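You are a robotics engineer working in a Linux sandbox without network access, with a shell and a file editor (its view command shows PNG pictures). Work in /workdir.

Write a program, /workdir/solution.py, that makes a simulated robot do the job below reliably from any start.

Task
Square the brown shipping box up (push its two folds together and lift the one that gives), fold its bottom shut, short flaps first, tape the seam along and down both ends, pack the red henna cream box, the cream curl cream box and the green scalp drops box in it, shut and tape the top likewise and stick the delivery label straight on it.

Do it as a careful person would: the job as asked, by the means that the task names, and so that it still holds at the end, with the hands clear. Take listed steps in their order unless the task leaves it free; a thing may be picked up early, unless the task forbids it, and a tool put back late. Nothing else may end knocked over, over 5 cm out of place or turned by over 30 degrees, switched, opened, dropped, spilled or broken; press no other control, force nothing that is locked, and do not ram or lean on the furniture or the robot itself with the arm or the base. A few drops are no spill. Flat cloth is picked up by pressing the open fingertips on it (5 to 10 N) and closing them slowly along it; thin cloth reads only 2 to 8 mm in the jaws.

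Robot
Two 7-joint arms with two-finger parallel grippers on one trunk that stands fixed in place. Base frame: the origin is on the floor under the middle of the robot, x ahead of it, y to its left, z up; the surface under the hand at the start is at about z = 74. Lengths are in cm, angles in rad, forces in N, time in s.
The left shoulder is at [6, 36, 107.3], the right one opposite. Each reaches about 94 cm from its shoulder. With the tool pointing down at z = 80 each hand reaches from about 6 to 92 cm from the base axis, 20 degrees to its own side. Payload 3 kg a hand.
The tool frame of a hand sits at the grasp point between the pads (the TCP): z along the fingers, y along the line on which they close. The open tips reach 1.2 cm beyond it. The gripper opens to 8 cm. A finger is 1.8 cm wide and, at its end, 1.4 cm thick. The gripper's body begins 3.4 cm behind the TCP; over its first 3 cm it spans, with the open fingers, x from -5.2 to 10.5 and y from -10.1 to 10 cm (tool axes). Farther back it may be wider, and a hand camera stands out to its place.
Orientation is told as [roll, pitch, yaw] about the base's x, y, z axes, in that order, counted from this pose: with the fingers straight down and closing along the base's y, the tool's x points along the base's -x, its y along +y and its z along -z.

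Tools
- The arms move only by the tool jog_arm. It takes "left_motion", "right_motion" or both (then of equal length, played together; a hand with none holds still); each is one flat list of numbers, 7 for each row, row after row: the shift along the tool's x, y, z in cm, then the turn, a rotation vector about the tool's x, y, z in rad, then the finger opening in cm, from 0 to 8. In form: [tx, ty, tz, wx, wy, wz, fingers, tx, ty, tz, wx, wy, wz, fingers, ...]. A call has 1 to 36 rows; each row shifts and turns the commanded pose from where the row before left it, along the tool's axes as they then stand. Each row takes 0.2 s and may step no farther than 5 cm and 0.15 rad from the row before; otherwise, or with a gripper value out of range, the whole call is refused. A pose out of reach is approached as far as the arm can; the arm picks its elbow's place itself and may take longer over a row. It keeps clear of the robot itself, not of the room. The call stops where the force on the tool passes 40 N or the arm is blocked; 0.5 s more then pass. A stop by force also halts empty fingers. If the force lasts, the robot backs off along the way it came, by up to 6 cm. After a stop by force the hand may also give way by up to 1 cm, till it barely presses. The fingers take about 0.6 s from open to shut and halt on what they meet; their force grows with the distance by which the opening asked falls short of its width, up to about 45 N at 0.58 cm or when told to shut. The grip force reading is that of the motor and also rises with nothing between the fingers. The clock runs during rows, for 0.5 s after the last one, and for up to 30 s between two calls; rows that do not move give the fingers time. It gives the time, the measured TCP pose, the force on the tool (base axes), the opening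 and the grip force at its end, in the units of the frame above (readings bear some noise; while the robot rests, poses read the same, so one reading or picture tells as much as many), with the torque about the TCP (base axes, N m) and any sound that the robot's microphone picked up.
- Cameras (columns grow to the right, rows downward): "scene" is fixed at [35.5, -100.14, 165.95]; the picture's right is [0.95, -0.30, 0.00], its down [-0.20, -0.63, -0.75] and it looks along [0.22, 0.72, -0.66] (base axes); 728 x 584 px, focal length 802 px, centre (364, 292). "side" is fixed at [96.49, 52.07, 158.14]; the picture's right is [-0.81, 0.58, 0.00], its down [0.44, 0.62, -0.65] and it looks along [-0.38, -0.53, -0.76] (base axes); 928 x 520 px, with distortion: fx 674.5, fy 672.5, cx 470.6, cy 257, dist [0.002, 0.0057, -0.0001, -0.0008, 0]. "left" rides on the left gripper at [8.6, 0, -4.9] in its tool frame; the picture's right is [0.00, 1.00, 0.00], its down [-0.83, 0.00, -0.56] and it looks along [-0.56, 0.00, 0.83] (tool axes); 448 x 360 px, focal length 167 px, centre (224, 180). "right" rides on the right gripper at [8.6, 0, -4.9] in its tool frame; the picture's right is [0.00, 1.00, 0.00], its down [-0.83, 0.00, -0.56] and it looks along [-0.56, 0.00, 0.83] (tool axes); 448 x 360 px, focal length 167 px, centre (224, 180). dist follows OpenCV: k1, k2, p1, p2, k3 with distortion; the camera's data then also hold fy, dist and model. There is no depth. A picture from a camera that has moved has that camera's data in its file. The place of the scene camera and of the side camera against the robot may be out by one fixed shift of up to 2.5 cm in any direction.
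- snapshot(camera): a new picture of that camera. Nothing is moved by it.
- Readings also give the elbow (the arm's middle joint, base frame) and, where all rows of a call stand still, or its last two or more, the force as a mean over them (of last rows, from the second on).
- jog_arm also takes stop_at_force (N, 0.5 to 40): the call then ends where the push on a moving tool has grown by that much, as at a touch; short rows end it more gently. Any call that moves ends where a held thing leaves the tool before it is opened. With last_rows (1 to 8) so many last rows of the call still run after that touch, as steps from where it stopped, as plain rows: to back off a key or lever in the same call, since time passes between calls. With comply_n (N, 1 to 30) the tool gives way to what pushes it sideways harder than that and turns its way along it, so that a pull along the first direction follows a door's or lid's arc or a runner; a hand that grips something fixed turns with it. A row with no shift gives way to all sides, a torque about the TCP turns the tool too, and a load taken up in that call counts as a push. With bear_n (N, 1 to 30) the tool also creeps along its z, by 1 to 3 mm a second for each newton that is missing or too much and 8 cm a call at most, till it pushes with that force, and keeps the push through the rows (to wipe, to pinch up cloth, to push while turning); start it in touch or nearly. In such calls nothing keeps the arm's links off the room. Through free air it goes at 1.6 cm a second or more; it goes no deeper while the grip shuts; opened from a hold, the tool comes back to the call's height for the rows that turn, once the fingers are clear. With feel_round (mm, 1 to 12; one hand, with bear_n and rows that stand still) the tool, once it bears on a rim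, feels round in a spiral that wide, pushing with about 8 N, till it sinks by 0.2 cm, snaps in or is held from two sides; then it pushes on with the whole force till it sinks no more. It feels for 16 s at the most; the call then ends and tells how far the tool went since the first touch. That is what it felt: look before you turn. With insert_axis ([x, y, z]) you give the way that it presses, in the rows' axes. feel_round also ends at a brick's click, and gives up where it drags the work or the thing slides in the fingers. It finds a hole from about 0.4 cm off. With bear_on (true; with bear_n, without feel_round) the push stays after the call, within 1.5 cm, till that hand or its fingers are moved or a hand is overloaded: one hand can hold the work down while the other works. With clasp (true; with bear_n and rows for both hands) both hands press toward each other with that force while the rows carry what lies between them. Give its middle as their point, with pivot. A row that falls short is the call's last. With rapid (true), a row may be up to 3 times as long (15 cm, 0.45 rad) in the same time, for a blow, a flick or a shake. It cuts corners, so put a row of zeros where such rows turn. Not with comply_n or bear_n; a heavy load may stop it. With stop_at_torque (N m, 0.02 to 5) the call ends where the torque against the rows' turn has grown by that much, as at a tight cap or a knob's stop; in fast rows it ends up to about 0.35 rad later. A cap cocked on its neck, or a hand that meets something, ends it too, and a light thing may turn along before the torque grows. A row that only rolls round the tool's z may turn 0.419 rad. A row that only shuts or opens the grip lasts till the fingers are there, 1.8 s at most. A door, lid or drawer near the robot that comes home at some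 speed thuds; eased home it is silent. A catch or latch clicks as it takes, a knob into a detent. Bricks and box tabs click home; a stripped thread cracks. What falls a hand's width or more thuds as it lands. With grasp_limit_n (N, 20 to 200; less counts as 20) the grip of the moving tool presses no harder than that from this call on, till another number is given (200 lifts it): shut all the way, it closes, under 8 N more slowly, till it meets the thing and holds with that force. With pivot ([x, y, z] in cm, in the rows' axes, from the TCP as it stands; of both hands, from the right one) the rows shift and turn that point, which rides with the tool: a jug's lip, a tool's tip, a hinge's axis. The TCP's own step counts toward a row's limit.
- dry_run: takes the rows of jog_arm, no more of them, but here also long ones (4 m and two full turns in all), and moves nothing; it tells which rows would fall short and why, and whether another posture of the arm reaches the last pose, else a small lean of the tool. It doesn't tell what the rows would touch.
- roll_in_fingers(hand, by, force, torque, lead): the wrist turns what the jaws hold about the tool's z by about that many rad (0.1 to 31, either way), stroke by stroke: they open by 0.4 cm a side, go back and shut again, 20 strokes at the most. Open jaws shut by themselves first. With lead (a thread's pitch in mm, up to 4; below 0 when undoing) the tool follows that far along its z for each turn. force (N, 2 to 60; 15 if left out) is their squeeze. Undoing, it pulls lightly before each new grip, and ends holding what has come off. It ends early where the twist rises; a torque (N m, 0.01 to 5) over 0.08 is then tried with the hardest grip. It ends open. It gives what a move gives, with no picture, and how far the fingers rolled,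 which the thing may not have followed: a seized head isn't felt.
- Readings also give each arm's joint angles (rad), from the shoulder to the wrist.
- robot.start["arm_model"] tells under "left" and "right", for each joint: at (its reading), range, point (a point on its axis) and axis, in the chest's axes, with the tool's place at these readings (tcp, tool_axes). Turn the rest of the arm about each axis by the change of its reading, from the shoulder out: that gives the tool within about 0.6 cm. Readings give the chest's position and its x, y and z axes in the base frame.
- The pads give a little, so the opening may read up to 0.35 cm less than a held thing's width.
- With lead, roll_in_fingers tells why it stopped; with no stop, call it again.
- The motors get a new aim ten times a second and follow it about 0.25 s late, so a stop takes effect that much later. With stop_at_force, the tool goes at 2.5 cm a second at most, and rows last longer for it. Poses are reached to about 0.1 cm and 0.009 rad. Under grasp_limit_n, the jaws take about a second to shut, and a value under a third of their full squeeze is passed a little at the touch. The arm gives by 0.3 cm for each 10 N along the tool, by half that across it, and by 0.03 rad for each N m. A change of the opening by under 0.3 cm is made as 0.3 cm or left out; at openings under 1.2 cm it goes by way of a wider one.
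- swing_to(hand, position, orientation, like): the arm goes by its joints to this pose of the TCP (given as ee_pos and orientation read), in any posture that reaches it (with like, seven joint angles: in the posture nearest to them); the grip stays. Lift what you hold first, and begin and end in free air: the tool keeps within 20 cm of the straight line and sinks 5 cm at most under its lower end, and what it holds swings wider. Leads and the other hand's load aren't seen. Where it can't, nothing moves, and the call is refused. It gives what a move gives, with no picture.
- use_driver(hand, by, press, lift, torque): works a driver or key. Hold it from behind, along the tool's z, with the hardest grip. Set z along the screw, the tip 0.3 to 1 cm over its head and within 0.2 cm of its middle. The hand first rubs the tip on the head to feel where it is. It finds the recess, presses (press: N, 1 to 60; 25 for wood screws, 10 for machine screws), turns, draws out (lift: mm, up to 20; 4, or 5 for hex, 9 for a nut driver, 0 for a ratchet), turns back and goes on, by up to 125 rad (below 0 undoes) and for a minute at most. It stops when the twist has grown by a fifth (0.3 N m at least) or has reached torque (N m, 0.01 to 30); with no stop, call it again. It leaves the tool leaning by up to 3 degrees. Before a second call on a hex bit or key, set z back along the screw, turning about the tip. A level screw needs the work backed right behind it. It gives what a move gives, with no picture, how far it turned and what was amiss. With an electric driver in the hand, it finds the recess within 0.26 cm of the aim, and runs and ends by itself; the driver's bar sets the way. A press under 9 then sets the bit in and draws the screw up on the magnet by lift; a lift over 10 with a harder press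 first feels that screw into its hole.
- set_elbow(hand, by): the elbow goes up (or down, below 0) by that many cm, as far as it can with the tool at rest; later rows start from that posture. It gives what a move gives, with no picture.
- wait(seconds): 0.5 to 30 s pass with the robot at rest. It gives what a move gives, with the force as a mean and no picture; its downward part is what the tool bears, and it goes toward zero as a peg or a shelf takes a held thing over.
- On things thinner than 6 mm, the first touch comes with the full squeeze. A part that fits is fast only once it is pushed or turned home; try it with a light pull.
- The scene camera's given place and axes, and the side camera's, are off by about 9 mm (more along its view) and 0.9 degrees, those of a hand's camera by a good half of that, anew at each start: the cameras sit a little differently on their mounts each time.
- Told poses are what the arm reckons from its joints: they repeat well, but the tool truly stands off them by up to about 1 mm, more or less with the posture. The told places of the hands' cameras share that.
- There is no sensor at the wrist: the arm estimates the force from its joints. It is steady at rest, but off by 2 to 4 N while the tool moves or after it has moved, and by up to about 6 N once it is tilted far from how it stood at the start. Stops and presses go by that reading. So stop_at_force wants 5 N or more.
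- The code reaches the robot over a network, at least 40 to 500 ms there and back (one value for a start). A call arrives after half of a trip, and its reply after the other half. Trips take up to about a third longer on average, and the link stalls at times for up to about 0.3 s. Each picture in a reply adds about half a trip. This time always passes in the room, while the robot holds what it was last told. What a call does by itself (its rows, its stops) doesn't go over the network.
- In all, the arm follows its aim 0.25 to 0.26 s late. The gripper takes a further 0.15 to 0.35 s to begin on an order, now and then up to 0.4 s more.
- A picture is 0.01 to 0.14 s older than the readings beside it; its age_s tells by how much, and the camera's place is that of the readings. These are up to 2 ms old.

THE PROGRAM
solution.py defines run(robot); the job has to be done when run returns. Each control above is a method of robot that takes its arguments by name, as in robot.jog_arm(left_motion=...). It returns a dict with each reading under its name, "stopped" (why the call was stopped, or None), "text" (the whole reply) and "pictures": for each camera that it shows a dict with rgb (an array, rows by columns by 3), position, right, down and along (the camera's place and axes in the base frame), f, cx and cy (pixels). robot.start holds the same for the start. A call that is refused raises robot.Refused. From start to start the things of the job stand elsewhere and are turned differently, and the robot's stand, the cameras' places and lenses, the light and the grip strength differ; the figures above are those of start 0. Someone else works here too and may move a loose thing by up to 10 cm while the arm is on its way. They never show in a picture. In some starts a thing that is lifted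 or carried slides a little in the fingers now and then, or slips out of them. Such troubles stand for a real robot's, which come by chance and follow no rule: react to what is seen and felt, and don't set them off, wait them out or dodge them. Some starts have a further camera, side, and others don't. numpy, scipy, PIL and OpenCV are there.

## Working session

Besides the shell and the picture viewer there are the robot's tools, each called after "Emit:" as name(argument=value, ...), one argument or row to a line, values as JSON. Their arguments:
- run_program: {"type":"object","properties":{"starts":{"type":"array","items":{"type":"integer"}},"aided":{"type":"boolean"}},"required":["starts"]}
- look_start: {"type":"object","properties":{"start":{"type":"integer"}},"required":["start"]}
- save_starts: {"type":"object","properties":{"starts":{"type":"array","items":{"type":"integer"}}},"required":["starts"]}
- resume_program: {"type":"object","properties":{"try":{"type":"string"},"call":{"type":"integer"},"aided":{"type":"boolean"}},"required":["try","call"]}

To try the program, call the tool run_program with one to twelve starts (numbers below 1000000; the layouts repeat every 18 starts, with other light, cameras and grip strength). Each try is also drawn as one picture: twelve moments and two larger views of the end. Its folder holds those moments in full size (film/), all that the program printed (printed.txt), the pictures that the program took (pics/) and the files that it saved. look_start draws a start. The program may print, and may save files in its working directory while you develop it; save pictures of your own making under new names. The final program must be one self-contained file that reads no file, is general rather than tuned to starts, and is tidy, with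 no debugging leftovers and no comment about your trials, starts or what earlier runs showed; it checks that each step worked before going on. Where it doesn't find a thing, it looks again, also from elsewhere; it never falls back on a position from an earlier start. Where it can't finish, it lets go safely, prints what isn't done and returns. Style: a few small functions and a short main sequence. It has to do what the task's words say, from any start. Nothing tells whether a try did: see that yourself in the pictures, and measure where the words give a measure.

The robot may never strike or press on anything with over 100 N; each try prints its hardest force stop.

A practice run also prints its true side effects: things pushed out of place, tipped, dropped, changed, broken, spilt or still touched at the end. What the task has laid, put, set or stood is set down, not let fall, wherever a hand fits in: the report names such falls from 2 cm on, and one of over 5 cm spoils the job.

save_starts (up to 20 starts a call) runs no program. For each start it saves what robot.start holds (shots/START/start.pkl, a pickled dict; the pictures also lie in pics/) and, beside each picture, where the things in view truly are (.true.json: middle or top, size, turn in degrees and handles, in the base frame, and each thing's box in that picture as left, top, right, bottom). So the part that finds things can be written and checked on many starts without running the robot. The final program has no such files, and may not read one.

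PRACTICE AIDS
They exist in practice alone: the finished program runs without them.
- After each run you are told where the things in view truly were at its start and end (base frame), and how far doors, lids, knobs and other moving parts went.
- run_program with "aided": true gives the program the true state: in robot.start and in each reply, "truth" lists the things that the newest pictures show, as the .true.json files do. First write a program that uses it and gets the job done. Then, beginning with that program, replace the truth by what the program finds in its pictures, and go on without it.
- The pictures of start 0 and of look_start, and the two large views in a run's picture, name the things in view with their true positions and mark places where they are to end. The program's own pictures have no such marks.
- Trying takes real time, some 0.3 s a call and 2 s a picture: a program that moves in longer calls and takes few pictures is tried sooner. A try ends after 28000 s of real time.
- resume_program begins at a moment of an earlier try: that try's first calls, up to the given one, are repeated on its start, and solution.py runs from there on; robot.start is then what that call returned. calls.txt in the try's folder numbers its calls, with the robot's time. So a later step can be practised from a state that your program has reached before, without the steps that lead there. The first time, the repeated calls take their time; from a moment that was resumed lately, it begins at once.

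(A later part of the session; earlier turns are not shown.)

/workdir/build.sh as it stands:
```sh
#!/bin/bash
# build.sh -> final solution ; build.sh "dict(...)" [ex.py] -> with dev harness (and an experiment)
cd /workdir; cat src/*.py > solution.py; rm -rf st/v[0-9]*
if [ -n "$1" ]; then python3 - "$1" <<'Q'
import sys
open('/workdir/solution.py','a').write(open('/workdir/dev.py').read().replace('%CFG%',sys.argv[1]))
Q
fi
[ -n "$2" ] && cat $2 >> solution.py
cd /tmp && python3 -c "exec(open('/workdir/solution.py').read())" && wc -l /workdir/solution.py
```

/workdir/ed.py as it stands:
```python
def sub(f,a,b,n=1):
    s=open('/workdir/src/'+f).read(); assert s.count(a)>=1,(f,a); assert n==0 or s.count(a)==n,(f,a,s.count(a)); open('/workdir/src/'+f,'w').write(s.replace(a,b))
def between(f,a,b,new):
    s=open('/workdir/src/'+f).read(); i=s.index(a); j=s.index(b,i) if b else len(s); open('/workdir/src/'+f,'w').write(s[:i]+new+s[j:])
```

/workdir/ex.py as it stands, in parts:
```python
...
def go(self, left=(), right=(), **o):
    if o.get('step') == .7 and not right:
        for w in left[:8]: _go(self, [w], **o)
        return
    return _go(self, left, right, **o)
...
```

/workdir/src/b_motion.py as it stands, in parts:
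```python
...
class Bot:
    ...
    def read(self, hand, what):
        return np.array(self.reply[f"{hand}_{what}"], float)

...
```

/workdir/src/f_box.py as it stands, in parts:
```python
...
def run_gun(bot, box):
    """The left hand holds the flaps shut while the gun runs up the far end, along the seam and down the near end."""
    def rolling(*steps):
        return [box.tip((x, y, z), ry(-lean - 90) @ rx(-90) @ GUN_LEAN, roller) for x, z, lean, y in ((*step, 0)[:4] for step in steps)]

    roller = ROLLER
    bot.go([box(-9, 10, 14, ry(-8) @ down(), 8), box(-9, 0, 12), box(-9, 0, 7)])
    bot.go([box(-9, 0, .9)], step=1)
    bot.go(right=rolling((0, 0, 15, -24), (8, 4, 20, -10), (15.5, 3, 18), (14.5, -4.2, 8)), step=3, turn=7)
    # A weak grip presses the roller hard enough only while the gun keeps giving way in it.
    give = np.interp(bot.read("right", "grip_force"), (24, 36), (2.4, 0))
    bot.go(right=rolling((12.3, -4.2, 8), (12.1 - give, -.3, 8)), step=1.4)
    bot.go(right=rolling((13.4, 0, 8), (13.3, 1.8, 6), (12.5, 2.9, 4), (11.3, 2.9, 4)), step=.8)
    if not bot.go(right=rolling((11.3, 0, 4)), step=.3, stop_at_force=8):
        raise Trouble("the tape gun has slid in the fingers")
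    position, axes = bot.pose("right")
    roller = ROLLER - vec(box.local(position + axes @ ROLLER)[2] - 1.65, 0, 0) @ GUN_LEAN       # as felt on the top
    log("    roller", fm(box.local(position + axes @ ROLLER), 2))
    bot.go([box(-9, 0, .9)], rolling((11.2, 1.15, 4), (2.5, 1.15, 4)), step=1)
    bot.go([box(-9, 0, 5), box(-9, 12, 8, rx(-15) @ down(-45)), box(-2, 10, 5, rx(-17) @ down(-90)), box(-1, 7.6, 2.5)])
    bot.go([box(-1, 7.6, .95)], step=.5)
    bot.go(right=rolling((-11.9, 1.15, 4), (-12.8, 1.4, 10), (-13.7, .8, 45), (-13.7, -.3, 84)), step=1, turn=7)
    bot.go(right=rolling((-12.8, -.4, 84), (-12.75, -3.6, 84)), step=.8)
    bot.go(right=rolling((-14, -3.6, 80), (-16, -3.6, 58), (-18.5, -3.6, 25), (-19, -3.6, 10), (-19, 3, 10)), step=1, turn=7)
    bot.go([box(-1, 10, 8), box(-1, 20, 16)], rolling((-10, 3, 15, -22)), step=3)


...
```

```bash
cd /workdir; python3 - <<'E'
exec(open('ed.py').read())
sub('f_box.py','''    bot.go(right=rolling((-11.9, 1.15, 4), (-12.8, 1.4, 10), (-13.7, .8, 45), (-13.7, -.3, 84)), step=1, turn=7)
''','''    bot.go(right=rolling((-11.9, 1.15, 4), (-12.8, 1.5, 10), (-13.4, 1.3, 28), (-13.8, .8, 46), (-13.9, .2, 65), (-13.8, -.3, 84)), step=1, turn=7)
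''')
E
./build.sh "dict()"; cat src/c_vision.py
```

```text
1488 /workdir/solution.py


# ---------------------------------------------------------------- vision

# Ranges of log(red / green), log(blue / green) and log(green), all relative to the table's colour.
COLOURS = {"table": ((-.08, .08), (-.12, .09), (-1.2, 1)), "card": ((.25, .5), (-.42, -.08), (-2, 1)),
           "red": ((.33, 9), (-.07, 1), (-2, 1)), "cream": ((.16, .29), (-.08, .075), (-.1, 2)),
           "green": ((-9, -.1), (-9, 0), (-1.2, 1)), "white": ((.1, .22), (.085, .25), (.1, 2)),
           "tape": ((.33, 1), (-2, -.42), (-2, 1))}
CELL, CORNER = .5, vec(15, -95)         # the map of the table
WIDE = (16, 9, 5, 3, 2)                 # how far edges are sought, in pixels, from a rough guess on
GRID = np.stack(np.meshgrid(*[c + CELL * np.arange(n) for c, n in zip(CORNER, (190, 320))], indexing="ij"), -1)


def table_colour(pictures):
    pixels = np.vstack([p["rgb"][:220:3, ::3].reshape(-1, 3) for p in pictures]) + 4.
    greenish = (pixels[:, 1] > 1.02 * pixels[:, 0]) & (pixels[:, 1] > pixels[:, 2]) & (pixels[:, 1] > 50)
    return np.median(pixels[greenish], 0)


class View:
    """A hand camera's picture. mount is the camera's error of place and axes, shared by its views."""

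    def __init__(self, hand, picture, table, mount):
        self.hand, self.mount = hand, mount
        self.place = vec(*picture["position"])
        self.axes = Rotation.from_matrix(np.c_[picture["right"], picture["down"], picture["along"]]).as_matrix()
        self.focal, self.centre = vec(picture["f"], picture.get("fy", picture["f"])), vec(picture["cx"], picture["cy"])
        image = picture["rgb"].astype(np.float32)
        if picture.get("dist") is not None:
            image = cv2.undistort(image, np.r_[np.c_[np.diag(self.focal), self.centre], [[0, 0, 1]]], vec(*picture["dist"]))
        self.rgb = (cv2.GaussianBlur(image, (0, 0), .7) + 4) / table.astype(np.float32)
        self.limit = vec(image.shape[1], self.project(picture["fingertips"])[1]) - 4

    def mask(self, colour):
        red, green, blue = np.log(self.rgb).transpose(2, 0, 1)
        tests = zip((red - green, blue - green, green), COLOURS[colour])
        return np.all([(low < value) & (value < high) for value, (low, high) in tests], 0).astype(np.float32)

    def contrast(self, colour):
        """A picture in which a thing of that colour is brighter than what lies round it."""
        warmth = self.rgb[..., 0] - self.rgb[..., 1]
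        return {"green": -warmth, "white": self.rgb[..., 2] - .3}.get(colour, warmth)

    def project(self, points, mount=None):
        mount = self.mount if mount is None else mount
        local = ((points - self.place) @ self.axes - mount[:3]) @ rot(np.radians(mount[3:]))
        return self.centre - .5 + self.focal * local[..., :2] / np.maximum(local[..., 2:], .5)

    def shows(self, pixels):
        """Which of the pixels lie in the picture, above the fingers."""
        return ((pixels > 3) & (pixels < self.limit)).all(-1)


def sample(image, pixels):
    return map_coordinates(image, [pixels[..., 1], pixels[..., 0]], order=1, mode="nearest")


def share(views, colour, points):
    """For each point, the share of the views of it that show the colour there, and their number."""
    hits, count = np.zeros((2, *points.shape[:-1]))
    for view in views:
        pixels = view.project(points)
        seen = view.shows(pixels)
        hits += seen * sample(view.mask(colour), pixels)
        count += seen
    return hits / np.maximum(count, 1), count


def level(z):
    return np.dstack([GRID, np.full(GRID.shape[:2], z)])


def search(views, layers, yaws, near=None):
    """Yields the poses on the table that best show a pattern of (colour, height, weight of x and y) layers."""
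    maps = [share(views, colour, level(z))[0].astype(np.float32) for colour, z, _ in layers]
    offsets = np.stack(np.meshgrid(*[CELL * np.arange(-56, 57)] * 2, indexing="ij"), -1)
    scores = []
    for yaw in yaws:
        kernels = [weight(*np.moveaxis(offsets @ rz(yaw)[:2, :2], -1, 0)).astype(np.float32) for _, _, weight in layers]
        scores.append(np.mean([cv2.filter2D(m, -1, k / k[k > 0].sum(), borderType=cv2.BORDER_CONSTANT)
                               for m, k in zip(maps, kernels)], 0))
    best = np.max(scores, 0) * (GRID[..., 0] < 96 if near is None else norm(GRID - near[:2], axis=-1) < 16)
    for _ in range(3):
        cell = np.unravel_index(best.argmax(), best.shape)
        yield vec(*GRID[cell], yaws[np.argmax([score[cell] for score in scores])])
        best[norm(GRID - GRID[cell], axis=-1) < 7] = 0


def patch(length, width, centre=(0, 0), rim=2.5):
    """A weight that is 1 on a rectangle and negative round it."""
    def weight(x, y):
        outside = np.maximum(abs(x - centre[0]) - length / 2, abs(y - centre[1]) - width / 2)
        return np.where(outside < 0, 1, -.5 * (outside < rim))
    return weight


def outline(view, parts):
    """Points along the silhouette of convex parts: corner numbers, the share between them, and the normals."""
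    pixels, first = view.project(np.vstack(parts)), np.cumsum([0] + [len(part) for part in parts])
    hulls = [a + cv2.convexHull(pixels[a:b].astype(np.float32), returnPoints=False)[:, 0] for a, b in zip(first, first[1:])]
    rows = []
    for hull in hulls:
        for i, j in zip(hull, np.roll(hull, -1)):
            length = norm(pixels[j] - pixels[i])
            if 1 < length < 2000:
                normal = (pixels[j] - pixels[i])[::-1] * (1, -1) / length
                rows += [(i, j, t, *normal) for t in np.linspace(0, 1, 3 + int(min(length / 5, 60)))[1:-1]]
    rows = np.reshape(rows, (-1, 5))
    at = view.project(between(parts, rows))
    keep = view.shows(at)
    for hull in hulls:
        corners, edges = pixels[hull], pixels[np.roll(hull, -1)] - pixels[hull]
        offsets = (at + .3 * rows[:, 3:])[:, None] - corners
        keep &= (offsets[..., 0] * edges[:, 1] - offsets[..., 1] * edges[:, 0] > 0).any(1)
    return rows[keep]


def between(parts, rows):
    corners = np.vstack(parts)
    return corners[rows[:, 0].astype(int)] * (1 - rows[:, 2:3]) + corners[rows[:, 1].astype(int)] * rows[:, 2:3]


def find_edges(view, colour, parts, reach):
    """Looks across the silhouette for the thing's edge. Gives the rows with one, its pixels, and the rows' number."""
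    rows = outline(view, parts)
    at, steps = view.project(between(parts, rows)), np.arange(-reach - 1.5, reach + 1.6, .5)
    profile = sample(view.contrast(colour), at[:, None] + steps[:, None] * rows[:, None, 3:])
    drop = profile[:, :-6] - profile[:, 6:]
    inner, each = (drop - .5 * abs(profile[:, 6:]))[:, 1:-1], np.arange(len(rows))
    peak = inner.argmax(1) + 1
    before, top, after = (drop[each, peak + k] for k in (-1, 0, 1))
    found = (inner.max(1) > .025) & (2 * top > before + after)
    shift = steps[peak + 3] + .5 * np.clip((after - before) / np.maximum(4 * top - 2 * before - 2 * after, 1e-6), -2, 2)
    return rows[found], (at + shift[:, None] * rows[:, 3:])[found], len(rows)


def fit(views, models, guesses, reaches=WIDE[1:], calibrate=False):
    """Fits models (colour, shape function) to their edges in the views.

    Gives their parameters and the share of each outline that lies on an edge. With calibrate
    the cameras' mounts are fitted too.
    """
    cuts = np.cumsum([len(guess) for guess in guesses])
    mounts = {view.hand: view.mount for view in views}
    start = np.concatenate([*guesses, *(mounts.values() if calibrate else ())])
    firmness = np.concatenate([np.where(np.arange(len(guess)) < 2, 1, .2) for guess in guesses] + [np.ones(len(start) - cuts[-1])])

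    def errors(values):
        *poses, rest = np.split(values, cuts)
        trial = dict(zip(mounts, rest.reshape(-1, 6)))
        shapes = [shape(pose) for (_, shape), pose in zip(models, poses)]
        return [((view.project(between(shapes[n], rows), trial.get(view.hand)) - pixels) * rows[:, 3:]).sum(1)
                for n, view, rows, pixels, _ in edges]

    def residuals(values, scale):
        error = np.concatenate(errors(values)) / scale
        return np.r_[scale * np.sign(error) * np.sqrt(np.log1p(error ** 2)), firmness * (values - start)]

    values = start
    for reach in reaches:
        poses = np.split(values, cuts)[:-1]
        edges = [(n, view, *find_edges(view, colour, shape(poses[n]), reach))
                 for n, (colour, shape) in enumerate(models) for view in views]
        values = start + least_squares(lambda step: residuals(start + step, reach / 4), values - start, method="lm",
                                       x_scale=1., max_nfev=15 * len(start)).x
        for mount, new in zip(mounts.values(), values[cuts[-1]:].reshape(-1, 6)):
            mount[:] = new
    good, total = np.zeros((2, len(models)))
    for (n, *_, count), error in zip(edges, errors(values)):
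        good[n] += (abs(error) < 1.5).sum()
        total[n] += count
    return np.split(values, cuts)[:-1], good / np.maximum(total, 25)


# ---------------------------------------------------------------- the things

def rigid(colour, *parts):
    return colour, lambda pose: [Frame(*pose, TABLE).world(part) for part in parts]


def disc(x, y, radius, zs):
    return np.array([rz(a) @ vec(radius, 0, z) + (x, y, 0) for a in range(0, 360, 15) for z in zs])


def carton_block(name):
    length, width, height = CARTONS[name]
    return block((-length / 2, length / 2), (-width / 2, width / 2), (0, height))


# The flat box has x toward the fold that gives and y toward its top flaps. The gun's origin is where it is
# gripped, with x toward its roller. The label has x toward the end that lies on the feeder.
ROLL = disc(8.92, 2.65, 5.33, (.5, 5.55))
HANDLE = np.vstack([block((-9.8, 2.8), (-.95, .95), (1.6, 4.25)), block((-9.3, 2.8), (-.45, .45), (1.1, 4.75))])
LABEL = block((-5.7, 5.7), (-3.8, 3.8), (0,))
MODELS = {name: rigid(name, carton_block(name)) for name in CARTONS}
MODELS["flat"] = rigid("card", block((-20.5, 3.5), (-13.6, 13.6), (0, .35)), block((-3.5, 20.5), (-13.6, 13.6), (1.05, 1.4)),
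                       block((-20.5, -3.5), (-13.15, 13.15), (.45, .8)), block((3.5, 20.5), (-13.15, 13.15), (.3, .65)))
MODELS["label"] = rigid("white", LABEL + (0, 0, 7.5))
MODELS["gun"] = rigid("red", ROLL, HANDLE)
PATTERNS = {name: ([(name, TABLE + size[2], patch(*size[:2]))], range(-90, 90, 10)) for name, size in CARTONS.items()}
PATTERNS["flat"] = [("card", TABLE + 1, patch(41, 27.2))], range(-180, 0, 4)
PATTERNS["label"] = [("white", TABLE + 7.5, patch(11.4, 7.6, rim=2))], range(-90, 90, 10)
PATTERNS["gun"] = [("red", TABLE + 4.4, patch(12, 2.4, (-3.8, 0), 2)), ("red", TABLE + 5.5, patch(6, 6, (8.9, 2.6), 2)),
                   ("tape", TABLE + 4.5, lambda x, y: 1. * (abs(np.hypot(x - 8.9, y - 2.6) - 4.6) < 1))], range(-180, 180, 8)

# How a tape gun that has fallen may lie: its roll, its pitch and the height of its handle. Each is a quarter turn from the next.
RESTS = {"gun upside down": (180, 0, 2.8), "gun on its back": (270, 21.5, 4.5), "fallen gun": (0, 0, 2.9)}


def resting(rest, points):
    roll, pitch, height = RESTS[rest]
    return (points - (0, 0, 2.9)) @ (ry(-pitch) @ rx(roll)).T + (0, 0, height)


MODELS |= {rest: rigid("red", resting(rest, ROLL), resting(rest, HANDLE)) for rest in RESTS}
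PATTERNS |= {rest: ([PATTERNS["gun"][0][0], ("tape", TABLE + 5, patch(11, 9, resting(rest, ROLL).mean(0)[:2], 0))], range(-180, 180, 8))
             for rest in RESTS}


def box_parts(skew, flaps, lower_flaps):
    """The walls and the flaps, from the middle of the rim. The upper flaps are those at -x, +x, -y and +y."""
    along, across, up = vec(1, 0, 0), rz(-skew)[:, 1], vec(0, 0, 1)
    parts = [np.vstack([block((-x, x), (-y, y), (-10.1, -.1)) for x, y in ((12, 8.72), (12.22, 8.1))]) @ [along, across, up]]
    hinges = [(-END * along - up / 4, -across, 7.9), (END * along - up / 4, across, 7.9),
              (-WALL * across, along, 11.6), (WALL * across, -along, 11.6)]
    for (middle, axis, half), angle in zip(hinges, flaps):
        flap, axes = block((-half, half), (-.17, .17), (0, 8.5)), [axis, np.cross(up, axis), up]
        parts += [middle + flap @ rx(angle) @ axes] + [(middle + flap @ axes) * (1, 1, -1) - 10.1 * up] * lower_flaps
    return parts


def fit_box(views, rim, pose):
    """Finds the box near a pose: x, y, yaw, skew and the upper flaps' angles. With no rim it lies on its side."""
    def shape(pose):
        parts = box_parts(pose[3], pose[4:], rim != UPRIGHT)
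        if rim:
            return [Frame(*pose[:3], rim).world(part) for part in parts]
        return [Frame(*pose[:3], TABLE + .25 + WALL * cos(pose[3])).world((part + (0, 0, 5.05)) @ rx(-90)) for part in parts]

    layers = ([("card", z, patch(24.6, 17.6)) for z in (TABLE + 1, rim - 1)] if rim else
              [("card", TABLE + .5 + WALL * cos(pose[3]) * (1 + k), patch(24.6, 27, (k * WALL * sin(pose[3]), 0))) for k in (-1, 1)])
    place = next(search(views, layers, pose[2] + np.arange(-40, 41, 8), pose))
    (rough,), _ = fit(views, [("card", shape)], [np.r_[place, pose[3:]]], WIDE[:3])
    (pose,), (quality,) = fit(views, [("card", shape)], [np.r_[rough[:4], pose[4:]]])
    return quality, pose


def orient_flat(views, pose):
    """Turns the flat box's pose by half a turn if the dark slots between its flaps lie the other way."""
    def brightness(x):
        ratios = []
        for view in views:
            lines = block((-12, -10, -8, 8, 10, 12), x + np.arange(-2, 2.1, .25), (1,))[:, [1, 0, 2]].reshape(6, -1, 3)
            pixels = view.project(Frame(*pose, TABLE).world(lines))
            values = sample(view.rgb[..., 1], pixels)[view.shows(pixels).all(1)]
            ratios += [line.min() / np.median(line) for line in values]
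        return np.median(ratios or [.8])
    return turned(pose, wrap(pose[2] + 180 * (brightness(3.5) < brightness(-3.5)), -90))
```

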